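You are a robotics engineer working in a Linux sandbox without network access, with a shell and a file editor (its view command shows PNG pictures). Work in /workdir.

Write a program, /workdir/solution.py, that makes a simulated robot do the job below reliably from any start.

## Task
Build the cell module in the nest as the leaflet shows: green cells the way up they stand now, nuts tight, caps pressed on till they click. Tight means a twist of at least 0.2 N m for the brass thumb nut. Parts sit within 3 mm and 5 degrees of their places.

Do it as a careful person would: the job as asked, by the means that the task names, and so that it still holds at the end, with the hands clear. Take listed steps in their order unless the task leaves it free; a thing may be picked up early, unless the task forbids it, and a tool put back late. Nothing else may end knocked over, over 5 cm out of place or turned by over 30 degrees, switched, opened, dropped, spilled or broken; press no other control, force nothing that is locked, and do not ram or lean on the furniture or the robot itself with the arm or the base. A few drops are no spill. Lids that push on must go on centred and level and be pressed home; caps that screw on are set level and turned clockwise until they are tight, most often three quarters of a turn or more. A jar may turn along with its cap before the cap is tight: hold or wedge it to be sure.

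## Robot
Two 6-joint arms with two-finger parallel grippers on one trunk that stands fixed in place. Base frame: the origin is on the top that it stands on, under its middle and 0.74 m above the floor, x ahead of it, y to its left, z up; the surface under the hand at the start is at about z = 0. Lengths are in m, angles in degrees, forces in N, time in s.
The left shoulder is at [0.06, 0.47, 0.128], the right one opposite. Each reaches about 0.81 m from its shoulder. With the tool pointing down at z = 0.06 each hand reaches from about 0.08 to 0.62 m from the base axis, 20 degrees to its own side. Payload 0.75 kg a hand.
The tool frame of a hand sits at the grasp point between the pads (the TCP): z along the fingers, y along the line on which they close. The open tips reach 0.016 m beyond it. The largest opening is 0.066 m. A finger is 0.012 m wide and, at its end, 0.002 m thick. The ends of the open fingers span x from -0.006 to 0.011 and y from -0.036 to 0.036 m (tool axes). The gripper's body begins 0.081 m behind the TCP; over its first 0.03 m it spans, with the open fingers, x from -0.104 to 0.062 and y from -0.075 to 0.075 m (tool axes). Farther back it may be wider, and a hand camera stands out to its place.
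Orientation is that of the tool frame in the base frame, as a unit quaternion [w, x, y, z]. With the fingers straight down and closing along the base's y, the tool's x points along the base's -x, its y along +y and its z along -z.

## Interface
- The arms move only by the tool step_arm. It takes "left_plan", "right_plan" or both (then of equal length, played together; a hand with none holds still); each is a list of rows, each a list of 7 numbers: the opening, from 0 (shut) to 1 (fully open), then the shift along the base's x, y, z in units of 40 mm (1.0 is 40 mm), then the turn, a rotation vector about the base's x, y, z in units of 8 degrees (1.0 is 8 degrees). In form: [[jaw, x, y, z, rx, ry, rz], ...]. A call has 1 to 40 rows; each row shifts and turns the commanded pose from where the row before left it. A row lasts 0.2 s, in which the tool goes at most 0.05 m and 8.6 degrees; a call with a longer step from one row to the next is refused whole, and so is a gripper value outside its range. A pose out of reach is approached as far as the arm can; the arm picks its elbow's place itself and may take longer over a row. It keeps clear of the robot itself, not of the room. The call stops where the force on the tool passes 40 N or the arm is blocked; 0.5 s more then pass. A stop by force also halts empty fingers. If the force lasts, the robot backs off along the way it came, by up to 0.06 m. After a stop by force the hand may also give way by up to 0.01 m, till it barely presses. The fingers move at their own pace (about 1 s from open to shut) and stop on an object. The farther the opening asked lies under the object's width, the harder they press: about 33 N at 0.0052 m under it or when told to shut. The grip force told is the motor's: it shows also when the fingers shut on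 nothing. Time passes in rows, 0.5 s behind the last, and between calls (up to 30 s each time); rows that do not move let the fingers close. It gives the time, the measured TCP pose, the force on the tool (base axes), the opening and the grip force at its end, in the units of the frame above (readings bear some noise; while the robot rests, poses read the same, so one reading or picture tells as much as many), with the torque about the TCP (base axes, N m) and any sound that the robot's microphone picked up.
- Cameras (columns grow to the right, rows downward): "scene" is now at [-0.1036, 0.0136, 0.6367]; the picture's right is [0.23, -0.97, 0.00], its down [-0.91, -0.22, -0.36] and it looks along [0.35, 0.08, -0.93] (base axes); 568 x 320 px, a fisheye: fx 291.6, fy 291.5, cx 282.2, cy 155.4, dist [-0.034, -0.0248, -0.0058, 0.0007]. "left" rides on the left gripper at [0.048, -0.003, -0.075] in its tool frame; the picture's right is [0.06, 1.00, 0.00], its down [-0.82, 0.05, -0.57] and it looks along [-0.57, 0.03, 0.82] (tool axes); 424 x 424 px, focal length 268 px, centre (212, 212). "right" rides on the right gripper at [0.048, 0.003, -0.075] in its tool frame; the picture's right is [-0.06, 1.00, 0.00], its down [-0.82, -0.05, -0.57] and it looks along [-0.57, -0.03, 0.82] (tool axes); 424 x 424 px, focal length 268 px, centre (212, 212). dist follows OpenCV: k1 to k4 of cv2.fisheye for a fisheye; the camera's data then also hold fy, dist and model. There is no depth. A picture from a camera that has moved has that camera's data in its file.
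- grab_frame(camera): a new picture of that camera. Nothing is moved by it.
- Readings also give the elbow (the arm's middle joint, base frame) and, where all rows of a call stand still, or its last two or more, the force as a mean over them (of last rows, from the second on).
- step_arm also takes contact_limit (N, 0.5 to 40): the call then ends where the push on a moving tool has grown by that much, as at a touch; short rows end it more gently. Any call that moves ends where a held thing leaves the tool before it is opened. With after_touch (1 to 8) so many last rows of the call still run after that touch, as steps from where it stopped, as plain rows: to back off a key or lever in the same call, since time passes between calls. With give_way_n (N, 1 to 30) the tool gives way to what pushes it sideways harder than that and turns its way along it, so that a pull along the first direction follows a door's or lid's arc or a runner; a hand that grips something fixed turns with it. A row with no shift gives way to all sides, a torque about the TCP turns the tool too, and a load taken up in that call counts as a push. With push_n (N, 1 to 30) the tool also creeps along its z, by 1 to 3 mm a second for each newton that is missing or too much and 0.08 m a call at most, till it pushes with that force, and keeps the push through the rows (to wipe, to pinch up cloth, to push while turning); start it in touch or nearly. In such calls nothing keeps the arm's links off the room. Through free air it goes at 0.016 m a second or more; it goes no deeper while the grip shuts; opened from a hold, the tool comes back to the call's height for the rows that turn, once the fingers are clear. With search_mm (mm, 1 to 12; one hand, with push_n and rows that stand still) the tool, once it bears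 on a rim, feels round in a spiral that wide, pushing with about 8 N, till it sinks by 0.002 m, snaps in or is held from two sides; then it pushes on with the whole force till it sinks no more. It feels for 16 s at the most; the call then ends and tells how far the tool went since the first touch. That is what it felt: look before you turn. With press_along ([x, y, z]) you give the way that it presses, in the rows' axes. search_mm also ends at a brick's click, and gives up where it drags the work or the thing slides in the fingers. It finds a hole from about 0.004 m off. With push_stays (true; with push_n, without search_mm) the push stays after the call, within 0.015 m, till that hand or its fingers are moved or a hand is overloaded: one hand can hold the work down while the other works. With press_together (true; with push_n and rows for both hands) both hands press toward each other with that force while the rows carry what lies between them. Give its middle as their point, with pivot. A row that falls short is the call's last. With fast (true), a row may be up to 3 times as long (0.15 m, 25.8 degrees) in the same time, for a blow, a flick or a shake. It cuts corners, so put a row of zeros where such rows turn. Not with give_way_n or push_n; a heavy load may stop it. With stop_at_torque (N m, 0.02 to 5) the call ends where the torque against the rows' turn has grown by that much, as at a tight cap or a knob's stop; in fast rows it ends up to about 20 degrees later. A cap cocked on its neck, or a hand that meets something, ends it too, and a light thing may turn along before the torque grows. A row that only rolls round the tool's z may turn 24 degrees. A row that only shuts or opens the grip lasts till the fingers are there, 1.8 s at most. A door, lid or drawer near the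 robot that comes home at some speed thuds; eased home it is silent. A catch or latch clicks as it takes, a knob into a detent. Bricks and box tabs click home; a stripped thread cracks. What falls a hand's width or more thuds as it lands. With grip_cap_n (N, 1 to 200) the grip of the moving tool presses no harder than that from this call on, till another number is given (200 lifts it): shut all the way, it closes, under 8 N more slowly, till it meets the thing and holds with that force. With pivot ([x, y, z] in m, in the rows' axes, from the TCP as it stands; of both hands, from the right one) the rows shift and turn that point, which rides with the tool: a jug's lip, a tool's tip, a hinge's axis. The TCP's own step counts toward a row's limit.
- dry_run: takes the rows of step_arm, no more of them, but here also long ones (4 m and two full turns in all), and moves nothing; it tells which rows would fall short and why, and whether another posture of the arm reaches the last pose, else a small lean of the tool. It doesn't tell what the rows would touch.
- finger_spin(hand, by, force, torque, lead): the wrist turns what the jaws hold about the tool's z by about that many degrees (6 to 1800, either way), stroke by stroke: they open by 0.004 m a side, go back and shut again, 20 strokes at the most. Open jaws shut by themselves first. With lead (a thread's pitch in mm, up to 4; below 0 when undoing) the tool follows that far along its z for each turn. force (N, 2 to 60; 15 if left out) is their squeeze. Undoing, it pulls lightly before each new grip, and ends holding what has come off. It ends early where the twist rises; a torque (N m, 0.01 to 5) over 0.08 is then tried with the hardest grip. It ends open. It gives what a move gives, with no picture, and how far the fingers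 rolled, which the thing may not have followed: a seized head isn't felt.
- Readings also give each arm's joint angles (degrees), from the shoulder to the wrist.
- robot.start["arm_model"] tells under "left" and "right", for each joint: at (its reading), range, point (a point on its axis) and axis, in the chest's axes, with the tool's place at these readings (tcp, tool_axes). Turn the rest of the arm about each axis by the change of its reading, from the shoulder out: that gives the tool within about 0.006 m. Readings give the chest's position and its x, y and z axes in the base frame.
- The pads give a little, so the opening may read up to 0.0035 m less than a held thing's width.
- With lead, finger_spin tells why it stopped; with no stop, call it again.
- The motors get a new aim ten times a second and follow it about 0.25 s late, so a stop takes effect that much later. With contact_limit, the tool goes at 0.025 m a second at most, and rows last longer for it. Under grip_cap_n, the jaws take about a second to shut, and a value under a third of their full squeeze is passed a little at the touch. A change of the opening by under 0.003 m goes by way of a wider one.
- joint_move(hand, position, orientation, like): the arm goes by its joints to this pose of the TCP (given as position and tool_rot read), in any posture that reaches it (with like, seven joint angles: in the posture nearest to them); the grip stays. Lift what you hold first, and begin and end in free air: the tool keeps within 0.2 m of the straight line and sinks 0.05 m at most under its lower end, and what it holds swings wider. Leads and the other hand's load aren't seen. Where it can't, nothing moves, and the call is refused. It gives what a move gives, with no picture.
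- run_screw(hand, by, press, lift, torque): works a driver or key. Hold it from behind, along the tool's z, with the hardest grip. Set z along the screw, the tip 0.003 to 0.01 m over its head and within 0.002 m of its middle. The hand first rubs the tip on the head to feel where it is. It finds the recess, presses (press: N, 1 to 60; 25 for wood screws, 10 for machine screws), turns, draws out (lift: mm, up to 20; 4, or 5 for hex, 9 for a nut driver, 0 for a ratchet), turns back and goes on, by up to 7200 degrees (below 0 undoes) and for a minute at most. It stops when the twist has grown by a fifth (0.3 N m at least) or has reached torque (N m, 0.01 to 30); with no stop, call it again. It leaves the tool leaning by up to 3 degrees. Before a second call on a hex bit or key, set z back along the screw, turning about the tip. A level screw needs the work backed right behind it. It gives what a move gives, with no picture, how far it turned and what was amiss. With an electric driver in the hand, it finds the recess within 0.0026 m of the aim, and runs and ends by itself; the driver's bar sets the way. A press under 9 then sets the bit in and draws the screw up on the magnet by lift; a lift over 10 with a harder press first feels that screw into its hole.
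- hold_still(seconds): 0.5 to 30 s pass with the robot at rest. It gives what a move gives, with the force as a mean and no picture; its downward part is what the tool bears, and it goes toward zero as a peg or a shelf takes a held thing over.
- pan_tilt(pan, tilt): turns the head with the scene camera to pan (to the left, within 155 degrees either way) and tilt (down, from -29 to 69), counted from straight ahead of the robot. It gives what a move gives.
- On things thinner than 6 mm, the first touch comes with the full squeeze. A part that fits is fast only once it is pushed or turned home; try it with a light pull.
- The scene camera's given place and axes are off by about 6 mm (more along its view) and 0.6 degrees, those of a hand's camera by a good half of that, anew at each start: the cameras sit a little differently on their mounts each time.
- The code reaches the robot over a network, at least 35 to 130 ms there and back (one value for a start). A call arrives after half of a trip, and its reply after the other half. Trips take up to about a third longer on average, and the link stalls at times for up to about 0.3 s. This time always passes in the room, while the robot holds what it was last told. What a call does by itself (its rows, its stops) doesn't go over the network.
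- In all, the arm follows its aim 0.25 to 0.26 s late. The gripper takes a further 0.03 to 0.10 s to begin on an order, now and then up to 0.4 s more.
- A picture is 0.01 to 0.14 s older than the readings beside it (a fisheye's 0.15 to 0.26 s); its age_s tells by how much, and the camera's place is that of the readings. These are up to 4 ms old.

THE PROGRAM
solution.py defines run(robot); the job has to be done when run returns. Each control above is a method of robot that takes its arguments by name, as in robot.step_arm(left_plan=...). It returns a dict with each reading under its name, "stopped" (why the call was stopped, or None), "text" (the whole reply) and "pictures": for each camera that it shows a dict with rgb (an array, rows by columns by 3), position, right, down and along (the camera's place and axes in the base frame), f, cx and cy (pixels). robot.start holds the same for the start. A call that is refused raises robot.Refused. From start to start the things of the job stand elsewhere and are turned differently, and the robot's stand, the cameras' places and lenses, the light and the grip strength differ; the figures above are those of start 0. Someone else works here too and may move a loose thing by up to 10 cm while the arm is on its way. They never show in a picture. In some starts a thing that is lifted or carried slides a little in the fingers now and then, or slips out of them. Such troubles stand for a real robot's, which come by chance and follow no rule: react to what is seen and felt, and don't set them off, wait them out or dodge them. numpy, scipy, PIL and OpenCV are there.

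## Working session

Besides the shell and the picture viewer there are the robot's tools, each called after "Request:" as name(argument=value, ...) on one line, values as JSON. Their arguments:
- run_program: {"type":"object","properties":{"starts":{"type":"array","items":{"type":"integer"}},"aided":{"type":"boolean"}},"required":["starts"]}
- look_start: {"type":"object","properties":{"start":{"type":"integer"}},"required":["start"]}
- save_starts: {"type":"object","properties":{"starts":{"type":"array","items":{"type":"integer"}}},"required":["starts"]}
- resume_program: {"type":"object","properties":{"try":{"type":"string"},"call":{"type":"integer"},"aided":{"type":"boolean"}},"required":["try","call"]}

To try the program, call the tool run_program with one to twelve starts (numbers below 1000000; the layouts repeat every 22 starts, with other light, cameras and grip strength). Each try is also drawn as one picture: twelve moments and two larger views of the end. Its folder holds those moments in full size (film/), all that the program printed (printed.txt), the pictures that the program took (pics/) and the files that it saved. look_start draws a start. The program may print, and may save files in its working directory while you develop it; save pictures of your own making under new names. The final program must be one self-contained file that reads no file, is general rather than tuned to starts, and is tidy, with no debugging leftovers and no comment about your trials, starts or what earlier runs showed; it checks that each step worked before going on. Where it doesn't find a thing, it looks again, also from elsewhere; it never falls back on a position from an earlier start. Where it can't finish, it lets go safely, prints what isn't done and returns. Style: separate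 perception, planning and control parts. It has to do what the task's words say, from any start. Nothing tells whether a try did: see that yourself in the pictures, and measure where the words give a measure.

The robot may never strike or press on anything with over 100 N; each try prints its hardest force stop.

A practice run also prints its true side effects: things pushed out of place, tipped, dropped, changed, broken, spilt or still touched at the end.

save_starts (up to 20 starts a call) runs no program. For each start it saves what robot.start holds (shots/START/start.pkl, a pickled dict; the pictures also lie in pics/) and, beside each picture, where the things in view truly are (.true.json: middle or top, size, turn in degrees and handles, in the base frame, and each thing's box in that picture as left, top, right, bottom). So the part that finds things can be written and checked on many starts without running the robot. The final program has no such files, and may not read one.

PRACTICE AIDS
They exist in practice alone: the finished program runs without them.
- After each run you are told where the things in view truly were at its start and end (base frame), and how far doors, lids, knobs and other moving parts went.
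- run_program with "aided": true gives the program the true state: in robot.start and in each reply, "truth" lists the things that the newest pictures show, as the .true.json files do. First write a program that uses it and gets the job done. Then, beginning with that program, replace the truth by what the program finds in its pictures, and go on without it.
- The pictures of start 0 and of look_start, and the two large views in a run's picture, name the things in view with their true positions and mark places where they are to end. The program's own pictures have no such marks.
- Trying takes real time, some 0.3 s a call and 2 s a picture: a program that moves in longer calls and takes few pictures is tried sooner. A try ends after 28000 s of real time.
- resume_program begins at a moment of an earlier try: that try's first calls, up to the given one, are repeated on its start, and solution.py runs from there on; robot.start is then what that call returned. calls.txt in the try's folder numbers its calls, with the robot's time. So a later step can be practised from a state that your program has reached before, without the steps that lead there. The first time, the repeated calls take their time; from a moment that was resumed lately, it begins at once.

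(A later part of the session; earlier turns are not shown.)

```bash
cd /workdir/runs/033_start63 && head -12 log.txt | cut -c1-250; awk -F'[][]' '$2>=195 && $2<=300' log.txt | cut -c1-200 | head -110
```

```text
[85] CHECKPOINT 0 carrier t=82 cpu 68
[85] PLAN nut left cost 0.33 via [350.5 116.5   0. ] [   0.    0. -105.] [ 83.2 -18.9   0. ] [  0.  -0. -15.] lean 15 15 grip [ 2.8  0.  19.6] [   0. -165.    0.] open 40 40
[87]   confirm nut True 0.68 [ 1.23  3.33 -0.   -0.    0.    0.  ]
[92]     shut 25.7 [-1.1  6.7  3. ]
[93]   set_down [350.5 116.5   0. ] [   0.    0. -105.]
[95]   sight 0.64 moved [-3.39  0.31  4.27 -0.05 -6.25 -0.1 ] slack [-0.78 -0.34  0.55] off [-0.85 -2.66 40.86 -6.29  1.69  0.06]
[96]     bring [-1.68 -0.08 12.92 -0.09  0.11 -0.15] [-9.1 11.7 -1.1]
[97]     bring [-0.46 -0.9   4.44 -0.13 -0.05 -0.08] [ 0.7 -1.6  2.9]
[98]     bring [ 1.06  0.32 -0.92 -0.12  0.04 -0.01] [ 0.  -1.3  2.4]
[101]   confirm nut True 0.71 [2.76 2.   0.   0.   0.   0.  ]
[101] CHECKPOINT 0 carrier t=0 cpu 75
[101] PLAN carrier right cost 0.01 final [  86.4 -275.1   -0. ] [ -0.   0. -46.] lean 0 0 grip [-2.5  0.  32. ] [180.   0.   0.] open 66 66
[195]   sight 0.78 moved [ 0.07 -0.03 -0.12  0.04  0.03 -0.03] slack [-0.24 -0.47  0.9 ] off [-0.55 -0.17 14.47 -0.03  0.29 -0.21]
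[198]   over cell 0.84 [-0.94 -0.38  1.   -0.09 -0.    0.  ] side 1.0 up 1.0 ptp 0.0 slack [-0.76 -0.48  0.59]
[198] CHECKPOINT 4 cell t=0 cpu 101
[198] CHECKPOINT 5 cell t=0 cpu 101
[198] PLAN cell left cost 1.46 final [418.3 166.2   0. ] [-0.  0. -0.] lean 30 30 grip [-1.3  0.  63.3] [  0. 150.   0.] open 32 32
[201]   confirm cell True 0.48 [ 0.15  1.43 -0.    0.   -0.    0.  ]
[206]     shut 16.9 [ 1.5 -2.8  5.9]
[209]   sight 0.65 moved [-0.01  1.05  3.3  -0.46 -1.19  0.7 ] slack [-0.15  0.05  0.99] off [-1.25  1.55 77.61 -0.53 -1.23 -0.52]
[210]     bring [-0.22  1.08 38.33  0.17  0.11  0.05] [-0.5 -1.5  4.3]
[211]   sight 0.64 moved [-0.07 -0.12  0.05  0.11  0.06 -0.16] slack [-0.02  0.83  1.95] off [-0.61  1.95 39.14  0.28  0.28 -0.09]
[212]     bring [ 0.8   1.   32.27  0.04  0.02  0.07] [ 1.2 -1.3  4.8]
[213]     bring [ 0.72  1.6  28.23  0.48 -0.09  0.13] [-2.  11.9 -1.5]
[214]     bring [-0.69  0.37 27.49  0.2  -0.03 -0.2 ] [  3.8 -17.6  -1. ]
[215]     bring [ 0.16 -3.65 22.65 -0.96 -0.31 -0.26] [ 0.3 -4.4 11.5]
[216]   sight 0.64 moved [ 2.62  0.09 -1.82 -0.    4.08  0.02] slack [-0.35  0.02  1.58] off [-0.86 -1.4  22.62  2.9   0.79 -0.17]
[219]     bring [-0.61  0.31 36.55  0.42  0.02 -0.25] [  5.  -20.2   0. ]
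[220]   sight 0.74 moved [-2.23 -0.14  1.12  0.15 -2.13 -0.2 ] slack [0.34 0.07 1.02] off [ 0.42 -1.91 36.07 -1.56 -0.26 -0.26]
[221]     bring [ 0.57  2.36 31.26  0.27  0.02  0.24] [-3.8 16.3 -2. ]
[222]     bring [ 1.31 -2.63 32.51 -0.34 -0.19 -0.04] [-1.3  4.4  1. ]
[223]     bring [-0.6   0.2  27.8   0.18  0.26 -0.01] [  4.4 -20.    0.5]
[224]     bring [ 0.22 -3.93 22.05 -0.95 -0.01 -0.11] [ 2.4 -6.  10.7]
[225]   sight 0.70 moved [ 0.19 -0.13 -0.13  0.08  0.35 -0.12] slack [0.31 0.5  0.9 ] off [ 0.11 -3.2  21.9  -0.62  0.18  0.03]
[227]     bring [-0.87 -0.28 39.23  0.17  0.   -0.38] [  3.9 -21.7  -0.7]
[228]   sight 0.75 moved [ 0.46  0.04 -0.17 -0.    0.6  -0.  ] slack [0.85 0.2  0.51] off [-0.54 -0.21 38.78  0.69  0.25 -0.42]
[229]     bring [ 1.07  0.38 32.13  0.2  -0.15 -0.01] [  4.8 -21.3  -0.6]
[230]     bring [-0.91  0.04 31.87  0.05  0.2   0.02] [  2.5 -11.9  -1.4]
[231]     bring [ 0.53 -0.01 29.89 -0.06 -0.11  0.02] [-0.4  4.2 -0.1]
[232]     bring [ 1.45 -4.11 21.51 -1.   -0.33 -0.06] [ 1.8 -5.6 10.2]
[233]   sight 0.70 moved [ 0.5  -0.21 -0.4   0.11  0.69 -0.18] slack [0.6  0.77 0.9 ] off [ 0.83 -2.87 21.92 -0.34  0.02  0.07]
[235]     bring [ 1.28  0.87 37.45  0.46 -0.23  0.02] [  5.3 -21.2   0.2]
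[236]   sight 0.73 moved [ 0.46  0.04 -0.21 -0.02  0.54  0.03] slack [ 1.11 -0.02  0.68] off [ 1.47  0.35 37.24  0.9  -0.04 -0.11]
[237]     bring [ 0.6   0.51 31.61  0.27  0.01  0.32] [  4.7 -20.6  -0.9]
[238]     bring [-1.37 -5.28 21.53 -1.17  0.2  -0.31] [ 1.6 -6.2 11.8]
[239]   sight 0.70 moved [ 0.68 -0.02 -0.55  0.03  0.93 -0.05] slack [0.59 0.32 0.62] off [-1.76 -3.93 21.54 -0.24  0.36 -0.15]
[240] SETBACK the cell does not go into its seat
[240] CHECKPOINT 5 cell t=320 cpu 109
[241]   set_down [368. -34.   0.] [  0.   0. -30.]
[243]   sight 0.65 moved [ 0.34  0.2   0.18 -0.02  0.6   0.04] slack [0. 0. 0.] off [ 1.28  0.77 44.74  0.22  0.77  0.13]
[244]     bring [-0.75  0.02 12.94  0.26  0.26 -0.04] [ 1.  -1.   3.3]
[245]     bring [-0.87 -0.15  4.05  0.3   0.24 -0.21] [ 0.5 -1.8  3.9]
[246]     bring [-0.96 -0.4  -1.96  0.26  0.25 -0.3 ] [ 1.5 -2.   4.7]
[249]   confirm cell True 0.48 [-0.4  -1.74  0.   -0.    0.   -0.  ]
[249] PLAN cell right cost 0.09 final [367.6 -35.7   0. ] [-0.  0. 60.] lean 7 7 grip [ 1.6  0.  63.3] [  0.  172.5   0. ] open 32 32
[252]   confirm cell True 0.80 [-1.02 -1.31 -0.    0.   -0.   -0.  ]
[257]     shut 17.0 [-1.6 -1.9  4.9]
[260]   sight 0.81 moved [-0.09 -0.49  0.23  0.57  0.01 -0.19] slack [-0.34 -0.07  0.63] off [ 0.32  0.19 84.3  -0.09 -0.55  0.08]
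[261]     bring [ 0.5  -0.09 41.03 -0.04 -0.32 -0.25] [-0.3  1.6  4.2]
[262]   sight 0.80 moved [ 0.1  -0.06 -0.02  0.06  0.07 -0.02] slack [-0.08 -0.3   0.61] off [ 0.69 -0.62 40.94 -0.19 -0.39 -0.05]
[263]     bring [-0.18  0.97 35.11  0.46  0.12  0.57] [0.9 1.4 4.9]
[264]     bring [ 0.27  0.23 31.5  -0.02 -0.14 -0.02] [0.4 0.6 4.6]
[265]     bring [ 0.36  0.21 13.87 -0.05 -0.08 -0.14] [0.3 1.2 5.4]
[266]   sight 0.81 moved [ 0.4   0.03 -0.27 -0.05  0.37  0.02] slack [-0.21 -0.34  0.61] off [ 0.32 -0.16 14.12 -0.39 -0.03 -0.28]
[270]   over cell 0.83 [-0.64 -0.2   1.32 -0.05  0.14  0.  ] side 0.7 up 1.3 ptp 0.0 slack [-0.58 -0.63  0.93]
[270] CHECKPOINT 5 cell t=0 cpu 115
[270] CHECKPOINT 6 cell t=0 cpu 115
[270] PLAN cell left cost 2.09 final [155.8 280.8   0. ] [  0.   0. -45.] lean 30 30 grip [-1.3  0.  63.3] [  0. 150.   0.] open 32 32
[273]   confirm cell False 0.09 [ 0.19  1.86 -0.   -0.   -0.   -0.  ]
[273] SETBACK the cell is not where it was
[273]   FORGET cell [155.9 282.7   0. ] [  0.  -0. -45.]
[273] CHECKPOINT 6 cell t=0 cpu 117
[283]   found cell 0.38 [155.  286.7   0. ] [ -0.    0.  -59.9] tilt 0
[285]   confirm cell True 0.77 [ 3.53 -1.5  -0.   -0.   -0.   -0.  ]
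[285]   ENDS cell [0.  0.6] [0. 1.]   [158.5 285.2   0. ] [ -0.    0.  -59.9]
[285] PLAN cell left cost 2.11 final [251.7 338.1  -0. ] [0. 0. 0.] lean 37 38 grip [-2.3  0.  63.1] [  0.  142.5   0. ] open 32 32
[287]   confirm cell False 0.13 [-2.8   2.82  0.   -0.   -0.   -0.  ]
[287] SETBACK the cell is not where it was
[287]   FORGET cell [248.9 341.    0. ] [-0. -0.  0.]
[287] CHECKPOINT 6 cell t=0 cpu 124
[296]   found cell 0.35 [259.1 341.    0. ] [ -0.   -0.  -60.6] tilt 0
[298]   confirm cell True 0.80 [-1.78  0.75 -0.   -0.   -0.    0.  ]
[298]   ENDS cell [0.   0.65] [0. 1.]   [257.3 341.8   0. ] [  0.   -0.  -60.6]
[298] PLAN cell left cost 2.12 final [158.5 285.2   0. ] [ -0.    0.  -74.9] lean 30 30 grip [-1.3  0.  63.3] [  0. 150.   0.] open 32 32
[300]   confirm cell True 0.66 [ 2.61  1.61  0.    0.   -0.    0.  ]
```

View /workdir/runs/033_start63/film.png

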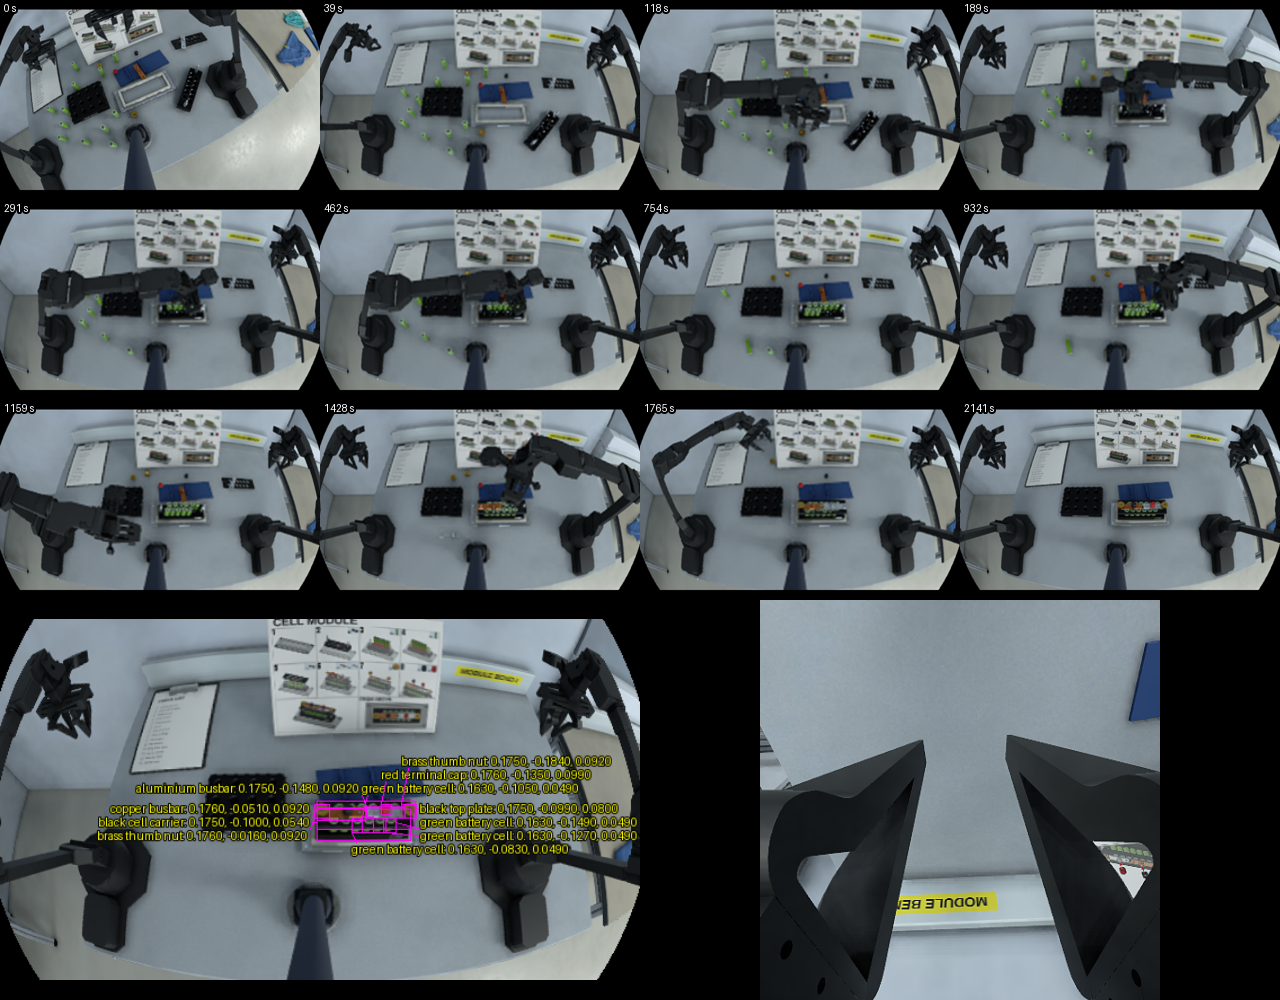

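```bash
cd /workdir && cat src/40_bench.py; cat dev/load.py
```

```text
# ======================================================================================
# Perception: what is known of the bench
# ======================================================================================

# How many things there are of each name, and the credibility that a find must have.
STOCK = {"rack": (1, 0.15), "carrier": (1, 0.45), "plate": (1, 0.45), "cell": (12, 0.3), "nut": (2, 0.3),
         "red cap": (1, 0.25), "copper bar": (1, 0.4), "aluminium bar": (1, 0.45), "black cap": (1, 0.45)}
ROUND = ("cell", "nut", "red cap", "black cap")
SCENE_SPREAD = np.array([4, 4, 6, 0.5, 0.5, 0.5])

# The rim of a cap's open end, and of a cell's flat end, is brighter than the middle of that end
# by more than this (a logarithm).
OPEN_END_MARK, FLAT_END_MARK = 0.36, -0.15


def upright_guess(thing, spread):
    """A thing that seems to stand on the bench is put level on it; others may still tilt."""
    if thing.tilt < 6 and abs(thing.pose[2, 3]) < 2.5:
        thing.pose = level(*thing.pose[:2, 3], 0, yaw_of(thing.pose[:3, 0]))
        return sliding(thing, spread, spread)
    return Guess(thing, (spread, spread, 1, 2, 2, spread))


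class Bench:
    """The things that have been found. Some are fitted in the module, and of some cells and caps
    it is unsure which end is which. Lost things are kept for their last place. Hops counts, by
    name, how often things were put down on the bench since the last part was fitted."""

    def __init__(self):
        self.things, self.module, self.unsure, self.lost = list(STANDS), [], set(), []
        self.flat_end_up, self.hops = True, collections.Counter()

    def named(self, *names):
        return [thing for thing in self.things if thing.name in names]

    def loose(self, *names):
        return [thing for thing in self.named(*names or STOCK)
                if thing not in self.module and thing.name not in FIXTURES]

    def without(self, *things):
        return [thing for thing in self.things if thing not in things]

    def missing(self):
        return [name for name, (count, _) in STOCK.items() if len(self.named(name)) < count]

    def forget(self, thing):
        self.things.remove(thing)
        self.lost.append(thing)

    def find_nest(self, overview):
        """Finds the nest and the rest behind it in the head camera's view."""
        finder = Finder([overview])
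        found = [thing for name in ("nest", "rest") for thing in recognise(finder, name, STANDS, 0.1)[:1]]
        if len(found) == 2:
            adjust([overview], [sliding(thing) for thing in found], [], (3, 3, 2, 2), view_spread=SCENE_SPREAD)
            self.things = [*STANDS, *found]
        return len(found) == 2

    def calibrate(self, overview, views, models):
        """Finds the errors of the arms from their views of the blue rest, and then of the nest too.
        Gives the least share of the edges of either that an arm then meets."""
        marks = nest, rest = self.named("nest", "rest")
        showing = [view for view in views if len(view.edges_in_sight(edge_table([rest]), Obstacles([]))[0]) > 25]
        for model in models:
            adjust([view for view in showing if view.model is model], [sliding(rest, 0.1, 0.1)], [],
                   (60, 50, 40, 30, 20, 15, 10, 7, 5, 3), [model])
        trials = [nest.at(nudged(nest.pose, np.array([x, y, 0, 0, 0, yaw])))
                  for x, y, yaw in itertools.product((-7, -3.5, 0, 3.5, 7), (-5, 0, 5), (-1.5, 0, 1.5))]
        fit(showing, [sliding(trial, 5, 2) for trial in trials], [], (4, 3, 2))
        nest.pose = trials[agreement(showing, trials, [])[0].argmax()].pose
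        adjust(showing, [sliding(mark, 5, 1) for mark in marks], marks, (4, 3, 3, 2, 2), models)
        adjust([overview], [sliding(mark, 0.01, 0.01) for mark in marks], [], (4, 3, 2, 2), view_spread=SCENE_SPREAD)
        for view in views:
            view.update()
        return min(agreement([view for view in showing if view.model is model], marks, marks)[0].min()
                   for model in models)

    def recalibrate(self, views, models):
        """Sharpens the arm models and the poses of the things together."""
        guesses = [upright_guess(thing, 2) for thing in self.named("nest", "rest") + self.loose()]
        adjust(views, guesses, self.things, (3, 2, 2), models)

    def find_leaflet(self, views):
        rest = self.named("rest")[0].pose[:2, 3]
        finder = Finder(views, Chart(rest + (60, -400), rest + (260, 400), 2))
        self.things += recognise(finder, "leaflet", self.things, 0.15)[:1]

    def add(self, thing):
        self.things.append(thing)
        if thing.name == "cell" or thing.name.endswith("cap"):
            self.unsure.add(thing)

    def take_stock(self, views, area=BENCH, floor=0.0):
        """Seeks the missing things in some views."""
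        finder = Finder(views, area, floor)
        for name, (count, least) in STOCK.items():
            while name in self.missing() and (found := recognise(finder, name, self.things, least)):
                for thing in found[:count - len(self.named(name))]:
                    self.add(thing)

    def note_way_up(self, views):
        """Takes the cells that stand now to be the right way up, and notes the look of their tops."""
        standing = [cell for cell in self.named("cell") if cell.tilt < 15]
        marks = [end_marks(views, cell, self.without(cell)) for cell in standing]
        self.flat_end_up = sum((mark[1] - FLAT_END_MARK) * weight[1] for mark, weight in marks) >= 0
        self.unsure -= set(standing)

    def tell_ends(self, thing, views):
        """Turns an unsure thing end for end if the views call for it. Tells whether it was turned."""
        marks, weights = end_marks(views, thing, self.without(thing))
        if thing.name == "cell":
            like_top = marks - FLAT_END_MARK if self.flat_end_up else FLAT_END_MARK - marks
        else:
            like_top = OPEN_END_MARK - marks
        vote = weights * like_top @ (-1, 1)
        if abs(vote) > 0.08:
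            self.unsure.discard(thing)
        if vote < -0.08:
            thing.pose = about_middle(thing.name, thing.centre, thing.pose[:3, :3] @ turn(Y * 180))
        return vote < -0.08

    def forget_vanished(self, views):
        """Forgets the loose things whose tint the views do not show where it should be."""
        for thing in self.loose():
            near = [view for view in views if length(view.eye - thing.centre) < 400]
            shown = body_shown(near, thing, Obstacles(self.without(thing)))
            if len(shown) >= 16 and np.mean(shown) < 0.08:
                self.forget(thing)

    def confirm(self, thing, views):
        """Sharpens a thing's pose in some views, and tells whether it is still there."""
        others = self.without(thing)
        fit(views, [upright_guess(thing, 4)], others, (12, 8, 5, 3, 2, 2))
        score = credibility(views, [thing], others)[0]
        thing.pose = shifted(thing.pose, Z * max(0, -thing.corners[:, 2].min()))
        return score > 0.7 * STOCK[thing.name][1]

    def find_over(self, thing, goal, highest, views, hiding=()):
        """Finds a thing in a goal pose, or stuck at most so high above it, straight or askew.
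        Gives its credibility there."""
        heights = np.arange(0, highest, 3.5)
        straight = [thing.at(shifted(goal, Z * height)) for height in heights]
        askew = [thing.at(nudged(goal, np.append(Z * height, 6 * axis))) for height in heights[1::2] for axis in spokes(6)]
        trials, scene = straight + askew, [*self.without(thing), *hiding]
        fit(views, [Guess(trial, (1, 1, 4, 1.5, 1.5, 1) if trial in straight else (3, 3, 3, 5, 5, 4), frame(trial.centre))
                    for trial in trials], scene, (8, 6, 4, 3, 2, 2))
        scores = credibility(views, trials, scene)
        best = np.argmax(scores - np.append(0.003 * heights, np.full(len(askew), 0.09)))
        thing.pose = trials[best].pose
        return scores[best]

    def find_held(self, view, thing, in_hand):
        """Finds a thing in the fingers, where it may have slid or swung from its last pose in the
        hand. Gives its pose in the hand and the share of its edges that the view confirms."""
        pads = view.tool @ frame((PAD_X, 0, TIP - 6))
        spread = (0.6, 0.4, 0.6, 0.5, 2, 6 if thing.name.endswith("bar") else 0.8)
        changes = list(itertools.product((0, -3, 3, -7, 6, 10), (0, -5, 5, -11, 11, -18, 18)))
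        trials = [thing.at(nudged(pads, np.append(-slide * Z, swing * pads[:3, 1])) @ inverse(pads) @ view.tool @ in_hand)
                  for slide, swing in changes]
        near, scene = [view.between_fingers()], [view.fingers, *self.without(thing)]
        fit(near, [Guess(trial, spread, pads) for trial in trials], scene, (9, 6, 4, 3, 2, 2))
        shares = agreement(near, trials, scene)[0]
        best = np.argmax(shares - np.abs(changes) @ (0.012, 0.004))
        thing.pose = trials[best].pose
        return inverse(view.tool) @ thing.pose, shares[best]

    def find_module(self, view):
        """Sharpens the pose of a close view, and that of the carrier in the nest with all it bears."""
        marks = self.module[:1] + self.named("nest", "rest")
        before = marks[0].pose
        guesses = [sliding(mark, 0.05, 0.02) if mark.name in FIXTURES else sliding(mark, 0.5, 0.3) for mark in marks]
        adjust([view], guesses, self.things, (6, 4, 3, 2, 2), view_spread=3 * VIEW_SPREAD)
        for part in self.module[1:]:
            part.pose = marks[0].pose @ inverse(before) @ part.pose


from dbg import *
import glob
def records(path):
    out=[]
    with open(path+'/rec.pkl','rb') as f:
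        while True:
            try: n,k,r=pickle.load(f)
            except EOFError: break
            if isinstance(r,dict):
                for p in r.get('pictures',{}).values(): p['rgb']=cv2.imdecode(np.frombuffer(p.pop('png'),np.uint8),1)
            out.append((n,k,r))
    return out
class Dummy: pass
def survey_dir(s): return glob.glob('/workdir/runs/00[89]_start%d'%s)[0]
def load(path):
    if isinstance(path,int): path=survey_dir(path)
    rec=records(path); d=Dummy(); d.start=rec[0][2]; rig=Rig(d); views=[]; truth=[]
    for n,k,r in rec:
        if not isinstance(r,dict): continue
        for t in r.get('truth') or []:
            truth=[u for u in truth if not(u['name']==t['name'] and ('green' not in t['name'] or np.hypot(*np.subtract(u['centre'],t['centre'])[:2])<0.008))]+[t]
        if n=='grab_frame':
            c=k['camera']; p=r['pictures'][c]
            if c=='scene': v=View(p,rig.bodies())
            else: a=rig.arms[HANDS.index(c)]; v=View(p,rig.bodies(a),a.model,a.joints,a.opening)
            v.cam=c; v.rgb=p['rgb']; v.arm_joints={h:a.joints for h,a in zip(HANDS,rig.arms)}; views.append(v)
        elif 'clock' in r:
            for a in rig.arms: a.read(r)
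    return rig,views,truth
def loadcal(s):
    rig,views,truth=load(s)
    fx,err=pickle.load(open('/workdir/tmp/cal%d.pkl'%s,'rb'))
    for h,a in zip(HANDS,rig.arms): a.model.errors=err[h]
    for v in views: v.update()
    return rig,views,truth,{k:make(k,p) for k,p in fx.items()}
def quickcal(rig,views,fx):
    things=list(fx.values()); rest=fx['rest']; alld=[]
    for hand,arm in zip(HANDS,rig.arms):
        hv=[v for v in views[:21] if v.cam==hand]
        order=[v for v in hv if len(v.edges_in_sight(edge_table([rest]),Obstacles([]))[1])>25]
        adjust(order,[sliding(rest,.1,.1)],[],(60,50,40,30,20,15,10,7,5,3),models=[arm.model]); alld+=order
    r=adjust(alld,[sliding(t,5,1) for t in things],things,(4,3,3,2,2),models=[a.model for a in rig.arms])
    for v in views: v.update()
    return r
def onplane(v,o,a,b,ar,br,S=4,grid=10,g=0.6,lab=20):
    """picture on plane o+a*u+b*w, u in ar (to the right), w in br (downwards)"""
    n,m=int((ar[1]-ar[0])*S),int((br[1]-br[0])*S); o2=o+a*ar[0]+b*br[0]
    H=v.matrix@inverse(v.pose)[:3]@np.array([[*a/S,0],[*b/S,0],[*o2,1]]).T
    im=cv2.warpPerspective(bgr(v,g),H,(n,m),flags=cv2.INTER_CUBIC|cv2.WARP_INVERSE_MAP); ov=im.copy()
    for u in range(int(np.ceil(ar[0]/grid)*grid),int(ar[1]),grid):
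        x=int(round((u-ar[0])*S)); cv2.line(ov,(x,0),(x,m),(0,255,255) if u else (0,0,255),1)
        if u%lab==0: cv2.putText(im,str(u),(x+1,m-3),0,.35,(0,0,255),1)
    for w in range(int(np.ceil(br[0]/grid)*grid),int(br[1]),grid):
        y=int(round((w-br[0])*S)); cv2.line(ov,(0,y),(n,y),(0,255,255) if w else (0,0,255),1)
        if w%lab==0: cv2.putText(im,str(w),(1,y-1),0,.35,(0,0,255),1)
    return cv2.addWeighted(im,.75,ov,.25,0)
def loadbench(s):
    th,err=pickle.load(open('/workdir/tmp/found%d.pkl'%s,'rb')); b=Bench(); b.things+=[make(n,p) for n,p in th]
    models=[ArmModel(h) for h in HANDS]
    for m,e in zip(models,err): m.errors=e
    return b,models
class Run:
    def __init__(s,name):
        s.dir='/workdir/runs/'+name; s.rec=[]
        with open(s.dir+'/rec.pkl','rb') as f:
            while True:
                try: s.rec.append(pickle.load(f))
                except EOFError: break
        s.rec=[r for r in s.rec if isinstance(r[2],dict)]
        s.cps=sorted(int(os.path.basename(f)[2:-4]) for f in glob.glob(s.dir+'/cp*.pkl'))
        s.base=0 if 'pictures' in s.rec[0][2] and s.rec[0][2]['clock']<0.5 else s.cps[0]
    def state(s,n,after=False):
        k=min(c for c in s.cps if c>=n) if after else max([c for c in s.cps if c<=n],default=s.cps[0])
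        st=pickle.load(open(s.dir+'/cp%d.pkl'%k,'rb')); d=Dummy()
        eye=dict(position=[0,0,0],right=[1,0,0],down=[0,1,0],along=[0,0,1])
        d.start={**[r[2] for r in s.rec[:n-s.base+1] if 'clock' in r[2]][-1],'pictures':{h:eye for h in HANDS}}
        b=Builder(d); th=[]
        for nm,dd in st['things']: t=make(nm,dd['pose']); vars(t).update(dd); th.append(t)
        b.bench.things+=th
        b.bench.module={i:th[k] for i,k in st['module'].items()} if isinstance(st['module'],dict) else [th[k] for k in st['module']]
        for a,dd in zip(b.rig.arms,st['arms']): a.model.errors=dd['errors']; a.model.mount=dd['mount']
        return b
    def view(s,n,b=None):
        b=b or s.state(n); name,k,r=s.rec[n-s.base]; c=k['camera']; p=dict(r['pictures'][c])
        last=[r[2] for r in s.rec[:n-s.base+1] if 'clock' in r[2]][-1]
        for a in b.rig.arms: a.read(last)
        num=sum(1 for r in s.rec[:n-s.base+1] if r[0]=='grab_frame')
        files=sorted((f for f in glob.glob(s.dir+'/pics/*.png') if not os.path.basename(f).startswith('000')),key=lambda f:int(os.path.basename(f).split('_')[0]))
        p['rgb']=cv2.imread(files[num-1])[...,::-1]; assert c in files[num-1]
        if c=='scene': v=View(p,b.rig.bodies())
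        else: a=b.rig.arms[HANDS.index(c)]; v=View(p,b.rig.bodies(a),a.model,a.joints,a.opening); v.arm=a
        v.cam=c; v.rgb=p['rgb']; return v
    def grabs(s): return [i+s.base for i,r in enumerate(s.rec) if r[0]=='grab_frame']
import os
def cheapview(d):
    v=View.__new__(View); v.image=cv2.GaussianBlur(d['rgb'].astype(np.float32),(0,0),.7)/d['scale']; v.size=np.array([424,424]); v.valid=np.ones((424,424),bool)
    v.matrix=d['matrix']; v.pose=v.unsettled=d['pose']; v.eye=v.pose[:3,3]; v.tool=v.pose@inverse(d['mount']); v.tints={}; v.model=True; v.opening=d['opening']
    v.fingers=Thing('fingers',fingers_shape(round(v.opening)),v.tool); v.clear=v.valid&~v.silhouette([v.fingers],3); return v
def cheapbench(th):
    b=Bench(); b.things+=[make(*t) for t in th]; return b
def crop(v,c,half,things=(),size=300,scene=()):
    p=v.project(np.array(c,float)); s=max(8,half*v.matrix[0,0]/length(v.eye-c)); k=size/(2*s)
    M=np.array([[k,0,size/2-k*p[0]],[0,k,size/2-k*p[1]]]); im=cv2.warpAffine(bgr(v),M,(size,size),flags=cv2.INTER_CUBIC)
    if len(things):
        t,px,n=v.edges_in_sight(edge_table(things,length(v.eye-c)<CLOSE_BY),Obstacles([*scene])); m,st=v.find_edges(px,n,t[:,HUE].astype(int),2)
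        for q,a,b in zip(px,m,st): cv2.circle(im,tuple(np.round(M@[*q,1]).astype(int).tolist()),1,(255,0,255) if abs(a)<1 and b>.02 else (0,0,255),-1)
    return np.ascontiguousarray(im[::-1,::-1]) if v.model else im
def views_of(r,a,b,st=None):
    st=st or r.state(b); return [r.view(n,st) for n in r.grabs() if a<=n<=b]
```

```bash
cd /workdir && cat src/30_views.py
```

```text
# ======================================================================================
# Perception: pictures, and fitting the edges of known shapes to them
# ======================================================================================

# By how many pixels an edge of each hue is seen too far out.
EDGE_BIAS = np.array([{"dark": -0.5, "green": -0.6, "blue": -0.9}.get(name, 0.0) for name in HUE_NAMES])
EDGE_NOISE = 0.35
VIEW_SPREAD = np.array([0.4, 0.4, 0.4, 0.1, 0.1, 0.1])
CLOSE_BY = 215.0


BENCH = Chart((-30, -560), (620, 580), 2.0)


def dark_spots(image):
    """How much darker each pixel is than a small ring all around it."""
    bright = image.max(2) + 0.15
    spots = np.zeros_like(bright)
    for radius in (3, 4.5, 7):
        around = np.zeros((17, 17), np.uint8)
        around[tuple((8 + radius * spokes(12)[:, :2]).round().astype(int).T)] = 1
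        darkest, brightest = cv2.erode(bright, around), cv2.dilate(bright, around)
        spots = np.maximum(spots, (1 - bright / darkest) * ramp(darkest, 0.55, 0.7) * ramp(darkest / brightest, 0.6, 0.8))
    return cv2.GaussianBlur(cv2.dilate(ramp(spots, 0.05, 0.25), np.ones((2, 2))), (0, 0), 0.8)


def bright_lines(image):
    """How much each pixel lies on a thin line that is brighter than both its sides."""
    above = cv2.morphologyEx(image.min(2), cv2.MORPH_TOPHAT, np.ones((6, 6), np.uint8))
    return cv2.GaussianBlur(cv2.dilate(ramp(above, 0.06, 0.22), np.ones((3, 3))), (0, 0), 0.8)


def likeness(image, tint):
    """How much each pixel looks like a tint, from 0 to 1."""
    red, green, blue = np.moveaxis(image, -1, 0) + 0.03
    if tint == "spot":
        return dark_spots(image)
    if tint == "line":
        return bright_lines(image)
    if tint == "glint":
        return ramp(cv2.dilate(green, np.ones((3, 3))), 0.45, 0.7)
    if tint == "dark":
        return ramp(np.maximum(np.maximum(red, green), blue), 0.55, 0.4) * ramp(blue - red, 0.2, 0.12)
    if tint == "grey":
        return ramp(green, 0.45, 0.6) * ramp(np.abs(red - blue) / green, 0.3, 0.2)
    if tint == "paper":
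        return ramp(red, 1.1, 1.25)
    if tint == "blue":
        return ramp(blue / red, 1.3, 1.6) * ramp(blue, 0.2, 0.3)
    if tint == "cream":
        return ramp(red / blue, 1.04, 1.12) * ramp(red / blue, 1.5, 1.35) * ramp(green, 0.8, 1.0)
    if tint == "green":
        return ramp(green / blue, 1.08, 1.18) * ramp(green / red, 1.0, 1.04) * ramp(green, 0.2, 0.3)
    warm = ramp(red / blue, 1.35, 1.7) * ramp(red, 0.2, 0.3)
    yellowness = (green - blue) / np.maximum(red - blue, 1e-3)
    if tint == "brass":
        return warm * ramp(yellowness, 0.5, 0.6) * ramp(yellowness, 1.05, 0.95)
    if tint == "copper":
        return warm * ramp(yellowness, 0.14, 0.22) * ramp(yellowness, 0.6, 0.5)
    return warm * ramp(yellowness, 0.2, 0.12)


def camera_pose(picture):
    axes = Rotation.from_matrix(np.array([picture[k] for k in ("right", "down", "along")]).T)
    return frame(1000 * np.array(picture["position"]), axes.as_matrix())


def straightened(picture):
    """A picture as a pinhole camera would take it: colours, valid pixels, camera matrix."""
    rgb = picture["rgb"].astype(np.float32)
    matrix = np.array([[picture["f"], 0, picture["cx"] - 0.5],
                       [0, picture.get("fy", picture["f"]), picture["cy"] - 0.5], [0, 0, 1]])
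    if "dist" not in picture:
        return rgb, np.ones(rgb.shape[:2], bool), matrix
    wide = np.array([[picture["f"], 0, 380], [0, picture["f"], 220], [0, 0, 1]])
    maps = cv2.fisheye.initUndistortRectifyMap(matrix, np.array(picture["dist"], float), np.eye(3),
                                               wide, (760, 440), cv2.CV_32FC1)
    valid = cv2.remap(np.ones(rgb.shape[:2], np.float32), *maps, cv2.INTER_LINEAR) > 0.99
    return cv2.remap(rgb, *maps, cv2.INTER_CUBIC, borderMode=cv2.BORDER_REPLICATE), valid, wide


class View:
    """A picture, scaled so that the bench is (1, 1, 1), and the pose of its camera."""

    def __init__(self, picture, others, model=None, joints=None, opening=FULL_OPENING):
        rgb, self.valid, self.matrix = straightened(picture)
        self.image = cv2.GaussianBlur(np.maximum(rgb, 0), (0, 0), 0.7)
        self.size = np.array(self.image.shape[1::-1])
        self.model, self.joints, self.opening = model, joints, opening
        self.unsettled = camera_pose(picture)
        self.slack = np.zeros(6)
        self.others, self.tints = others, {}
        self.update()
        self.image /= self.bench_colour()

    def bench_colour(self):
        pixels = self.project(BENCH.points(0)[::3, ::3].reshape(-1, 3))
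        columns, rows = pixels[self.shows(pixels)].round().astype(int).T
        colours = self.image[rows, columns]
        grey = (colours.min(1) > 0.65 * colours.max(1)) & (colours.mean(1) > 60)
        return np.median(colours[grey], axis=0) if grey.sum() > 20 else np.float32(140)

    def update(self):
        """Takes over a new calibration or a new slack, the error of this one view."""
        if self.model is not None:
            self.unsettled = self.model.camera(self.joints)
        self.pose = nudged(self.unsettled, self.slack)
        self.eye = self.pose[:3, 3]
        self.clear = self.valid & ~self.silhouette(self.others, 2)
        if self.model is not None:
            self.tool = self.pose @ inverse(self.model.camera_in_tool())
            self.fingers = Thing("fingers", fingers_shape(round(self.opening)), self.tool)
            self.clear &= ~self.silhouette([self.fingers], 3)

    def between_fingers(self):
        """The same view for things in the hand, which may lie in front of the fingers."""
        view = copy.copy(self)
        view.clear = self.valid
        return view

    def project(self, points):
        """Pixels of points in the base frame; those behind the camera fall far outside."""
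        local = (points - self.eye) @ self.pose[:3, :3]
        flat = local[..., :2] / np.maximum(local[..., 2:], 1e-3)
        return np.clip(flat * self.matrix.diagonal()[:2] + self.matrix[:2, 2], -1e4, 1e4)

    def lay(self, layer, chart, z):
        """A layer of this view, laid onto a chart at height z."""
        plane = np.array([[0, chart.step, chart.low[0]], [chart.step, 0, chart.low[1]], [0, 0, z], [0, 0, 1]])
        return cv2.warpPerspective(layer, self.matrix @ inverse(self.pose)[:3] @ plane, chart.shape[::-1],
                                   flags=cv2.INTER_LINEAR | cv2.WARP_INVERSE_MAP)

    def tinted(self, tint, where=...):
        """The likeness to a tint, of the whole picture or at some rows and columns."""
        if tint not in self.tints:
            self.tints[tint] = np.round(255 * likeness(self.image, tint)).astype(np.uint8)
        return self.tints[tint][where] / np.float32(255)

    def bench_weight(self):
        """How much each pixel tells about the bench: steep and near sight lines count most."""
        pixels = np.dstack([*np.indices(self.size[::-1], np.float32)[::-1], np.ones(self.size[::-1], np.float32)])
        down = -unit(pixels @ (self.pose[:3, :3] @ np.linalg.inv(self.matrix)).T)[..., 2]
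        return (self.clear * ramp(down, 0.3, 0.55) * down * 300 / self.eye[2]).astype(np.float16)

    def shows(self, pixels, border=4):
        """Whether the pixels lie in the picture and beside the hand's own fingers."""
        inside = ((pixels > border) & (pixels < self.size - 1 - border)).all(-1)
        columns, rows = np.moveaxis(np.where(inside[..., None], pixels, 0).round().astype(int), -1, 0)
        return inside & self.clear[rows, columns]

    def silhouette(self, things, grow=0):
        mask = np.zeros(self.image.shape[:2], np.uint8)
        for thing in things:
            for solid in thing.shape.solids:
                corners = carry(thing.pose, solid.corners)
                depth = (corners - self.eye) @ self.pose[:3, 2]
                ahead, behind = depth > 10, depth <= 10
                share = (depth[ahead, None] - 10) / (depth[ahead, None] - depth[behind])
                cut = corners[ahead, None] + share[..., None] * (corners[behind] - corners[ahead, None])
                if ahead.any():
                    pixels = self.project(np.vstack([corners[ahead], cut.reshape(-1, 3)]))
                    hull = cv2.convexHull(np.round(8 * pixels).astype(np.int32))
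                    cv2.fillConvexPoly(mask, hull, 1, shift=3)
        return cv2.dilate(mask, np.ones((2 * grow + 1,) * 2, np.uint8)) > 0

    def edges_in_sight(self, table, obstacles):
        """The edge samples that this view shows, with their pixels and outward normals."""
        table = facing_edges(table, self.eye)
        table = table[self.shows(self.project(table[:, POINT]))]
        table = table[~obstacles.hide(self.eye, table[:, POINT])]
        across = np.cross(table[:, ALONG], table[:, POINT] - self.eye)
        across *= np.where(dot(across, table[:, OUT]) < 0, -1, 1)[:, None]
        return table, self.project(table[:, POINT]), unit((across @ self.pose[:3, :3])[:, :2])

    def find_edges(self, pixels, normals, hues, reach):
        """How far along its normal each edge truly lies, and how strong it is."""
        if not len(pixels):
            return np.zeros(0), np.zeros(0)
        steps = np.arange(-reach - 1, reach + 1.01, 0.5)
        line = pixels[:, None] + steps[:, None] * normals[:, None]
        sideways = normals[:, None, ::-1] * (-1, 1)
        colours = sum(cv2.remap(self.image, (line + k * sideways).astype(np.float32), None,
                                cv2.INTER_CUBIC, borderMode=cv2.BORDER_REPLICATE) for k in (-1, 0, 1))
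        changes = (colours[:, :-2] - colours[:, 2:]) / 3
        fall = np.einsum("nsc,nc->ns", changes, HUE_MIXES[hues])
        either, every = (hues == HUE_NAMES.index(name) for name in ("either", "any"))
        fall[either], fall[every] = np.abs(fall[either]), 0.6 * length(changes[every])
        before, here, after, steps = fall[:, :-2], fall[:, 1:-1], fall[:, 2:], steps[2:-2]
        peaks = np.where((here >= before) & (here > after), np.maximum(here, 0), 0)
        best = np.arange(len(pixels)), (peaks * np.exp(-0.8 * (steps / reach) ** 2)).argmax(1)
        curve = np.minimum(before[best] - 2 * here[best] + after[best], -1e-6)
        fine = np.clip(0.25 * (before[best] - after[best]) / curve, -0.25, 0.25)
        return steps[best[1]] + fine - EDGE_BIAS[hues], peaks[best]


class Guess:
    """What is known of a thing's pose before a fit: a spread along and about the axes of a pivot."""

    def __init__(self, thing, spread, pivot=None):
        self.thing, self.pose = thing, thing.pose
        pivot = frame(thing.pose[:3, 3]) if pivot is None else pivot
        lever = np.eye(6)
        lever[:3, 3:] = np.radians(np.cross(np.eye(3), pivot[:3, 3] - thing.pose[:3, 3]).T)
        scaled = np.kron(np.eye(2), pivot[:3, :3].T) @ lever / np.asarray(spread, float)[:, None]
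        self.weight = scaled.T @ scaled

    def pull(self):
        return self.weight @ step_between(self.thing.pose, self.pose)


def sliding(thing, spread=10.0, yaw=10.0):
    """The thing keeps its height and its tilt."""
    return Guess(thing, (spread, spread, 0.02, 0.01, 0.01, yaw))


def floating(thing, spread=10.0, angle=20.0):
    return Guess(thing, [spread] * 3 + [angle] * 3)


class Matches:
    """The edges of some things in one view: how far off they are, and how that changes
    when a thing or the view is nudged."""

    def __init__(self, view, things, table, obstacles, reach):
        table, pixels, normals = view.edges_in_sight(table, obstacles)
        self.owners = table[:, OWNER].astype(int)
        self.misses, strengths = view.find_edges(pixels, normals, table[:, HUE].astype(int), reach)
        self.weights = (ramp(strengths, 0.012, 0.07) / (EDGE_NOISE * reach) ** 2
                        / (1 + (self.misses / (0.3 * reach)) ** 2) ** 2)
        self.met = ramp(strengths, 0.012, 0.03) * ramp(np.abs(self.misses), 1.3, 0.5)
        points = table[:, POINT]
        self.lengths = length(np.cross(table[:, ALONG], unit(points - view.eye)))
        slopes = dot(view.project(points + 0.01 * np.eye(3)[:, None]) - pixels, normals).T / 0.01
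        origins = np.array([thing.pose[:3, 3] for thing in things])[self.owners]
        self.of_thing = np.hstack([slopes, np.radians(np.cross(points - origins, slopes))])
        self.of_view = -np.hstack([slopes, np.radians(np.cross(points - view.eye, slopes))])


def all_matches(views, things, scene, reach):
    close = [length(view.eye - things[0].centre) < CLOSE_BY for view in views]
    tables, obstacles = {flag: edge_table(things, flag) for flag in set(close)}, Obstacles(scene)
    return [Matches(view, things, tables[flag], obstacles, reach) for view, flag in zip(views, close)]


def agreement(views, things, scene):
    """For each thing the share of its edges that the views confirm, and how many they show.
    Foreshortened edges count less."""
    met, seen = np.zeros(len(things)), np.zeros(len(things))
    for matches in all_matches(views, things, scene, 2):
        met += np.bincount(matches.owners, matches.met * matches.lengths, len(things))
        seen += np.bincount(matches.owners, matches.lengths, len(things))
    return met / np.maximum(seen, 1), seen


def fit(views, guesses, scene, reaches):
    """Moves each guessed thing until its edges meet those in the views. The scene hides what
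    lies behind it, and each reach (pixels) is one round."""
    things = [guess.thing for guess in guesses]
    for reach in reaches:
        normal = np.array([guess.weight for guess in guesses])
        gradient = np.array([guess.pull() for guess in guesses])
        for matches in all_matches(views, things, scene, reach):
            weights = (np.arange(len(things))[:, None] == matches.owners) * matches.weights
            weighted = weights[:, None] * matches.of_thing.T
            normal += weighted @ matches.of_thing
            gradient += weighted @ matches.misses
        for thing, step in zip(things, np.linalg.solve(normal, gradient[..., None])[..., 0]):
            thing.pose = nudged(thing.pose, step)


def adjust(views, guesses, scene, reaches, models=(), view_spread=VIEW_SPREAD):
    """Like fit, but the views and the given arm models move along with the things."""
    things = [guess.thing for guess in guesses]
    count = len(ArmModel.ERROR_SPREAD)
    view_at, model_at = 6 * len(things), 6 * (len(things) + len(views))
    for reach in reaches:
        normal = block_diag(*(guess.weight for guess in guesses), *(np.diag(view_spread ** -2.0) for _ in views),
                            *(np.diag(model.ERROR_SPREAD ** -2) for model in models))
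        gradient = np.concatenate([*(guess.pull() for guess in guesses),
                                   *(-view.slack / view_spread ** 2 for view in views),
                                   *(-model.errors / model.ERROR_SPREAD ** 2 for model in models)])
        for number, (view, matches) in enumerate(zip(views, all_matches(views, things, scene, reach))):
            rows = np.zeros((len(matches.owners), len(gradient)))
            np.put_along_axis(rows, 6 * matches.owners[:, None] + np.arange(6), matches.of_thing, 1)
            rows[:, view_at + 6 * number:][:, :6] = matches.of_view
            if view.model in models:
                effects = matches.of_view @ view.model.effects(view.joints)
                rows[:, model_at + count * models.index(view.model):][:, :count] = effects
            used = np.flatnonzero(rows.any(0))
            weighted = rows[:, used] * matches.weights[:, None]
            normal[np.ix_(used, used)] += weighted.T @ rows[:, used]
            gradient[used] += weighted.T @ matches.misses
        step = np.linalg.solve(normal, gradient)
        for number, thing in enumerate(things):
            thing.pose = nudged(thing.pose, step[6 * number:][:6])
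        for number, model in enumerate(models):
            model.errors = model.errors + step[model_at + count * number:][:count]
        for number, view in enumerate(views):
            view.slack = view.slack + step[view_at + 6 * number:][:6]
            view.update()
```

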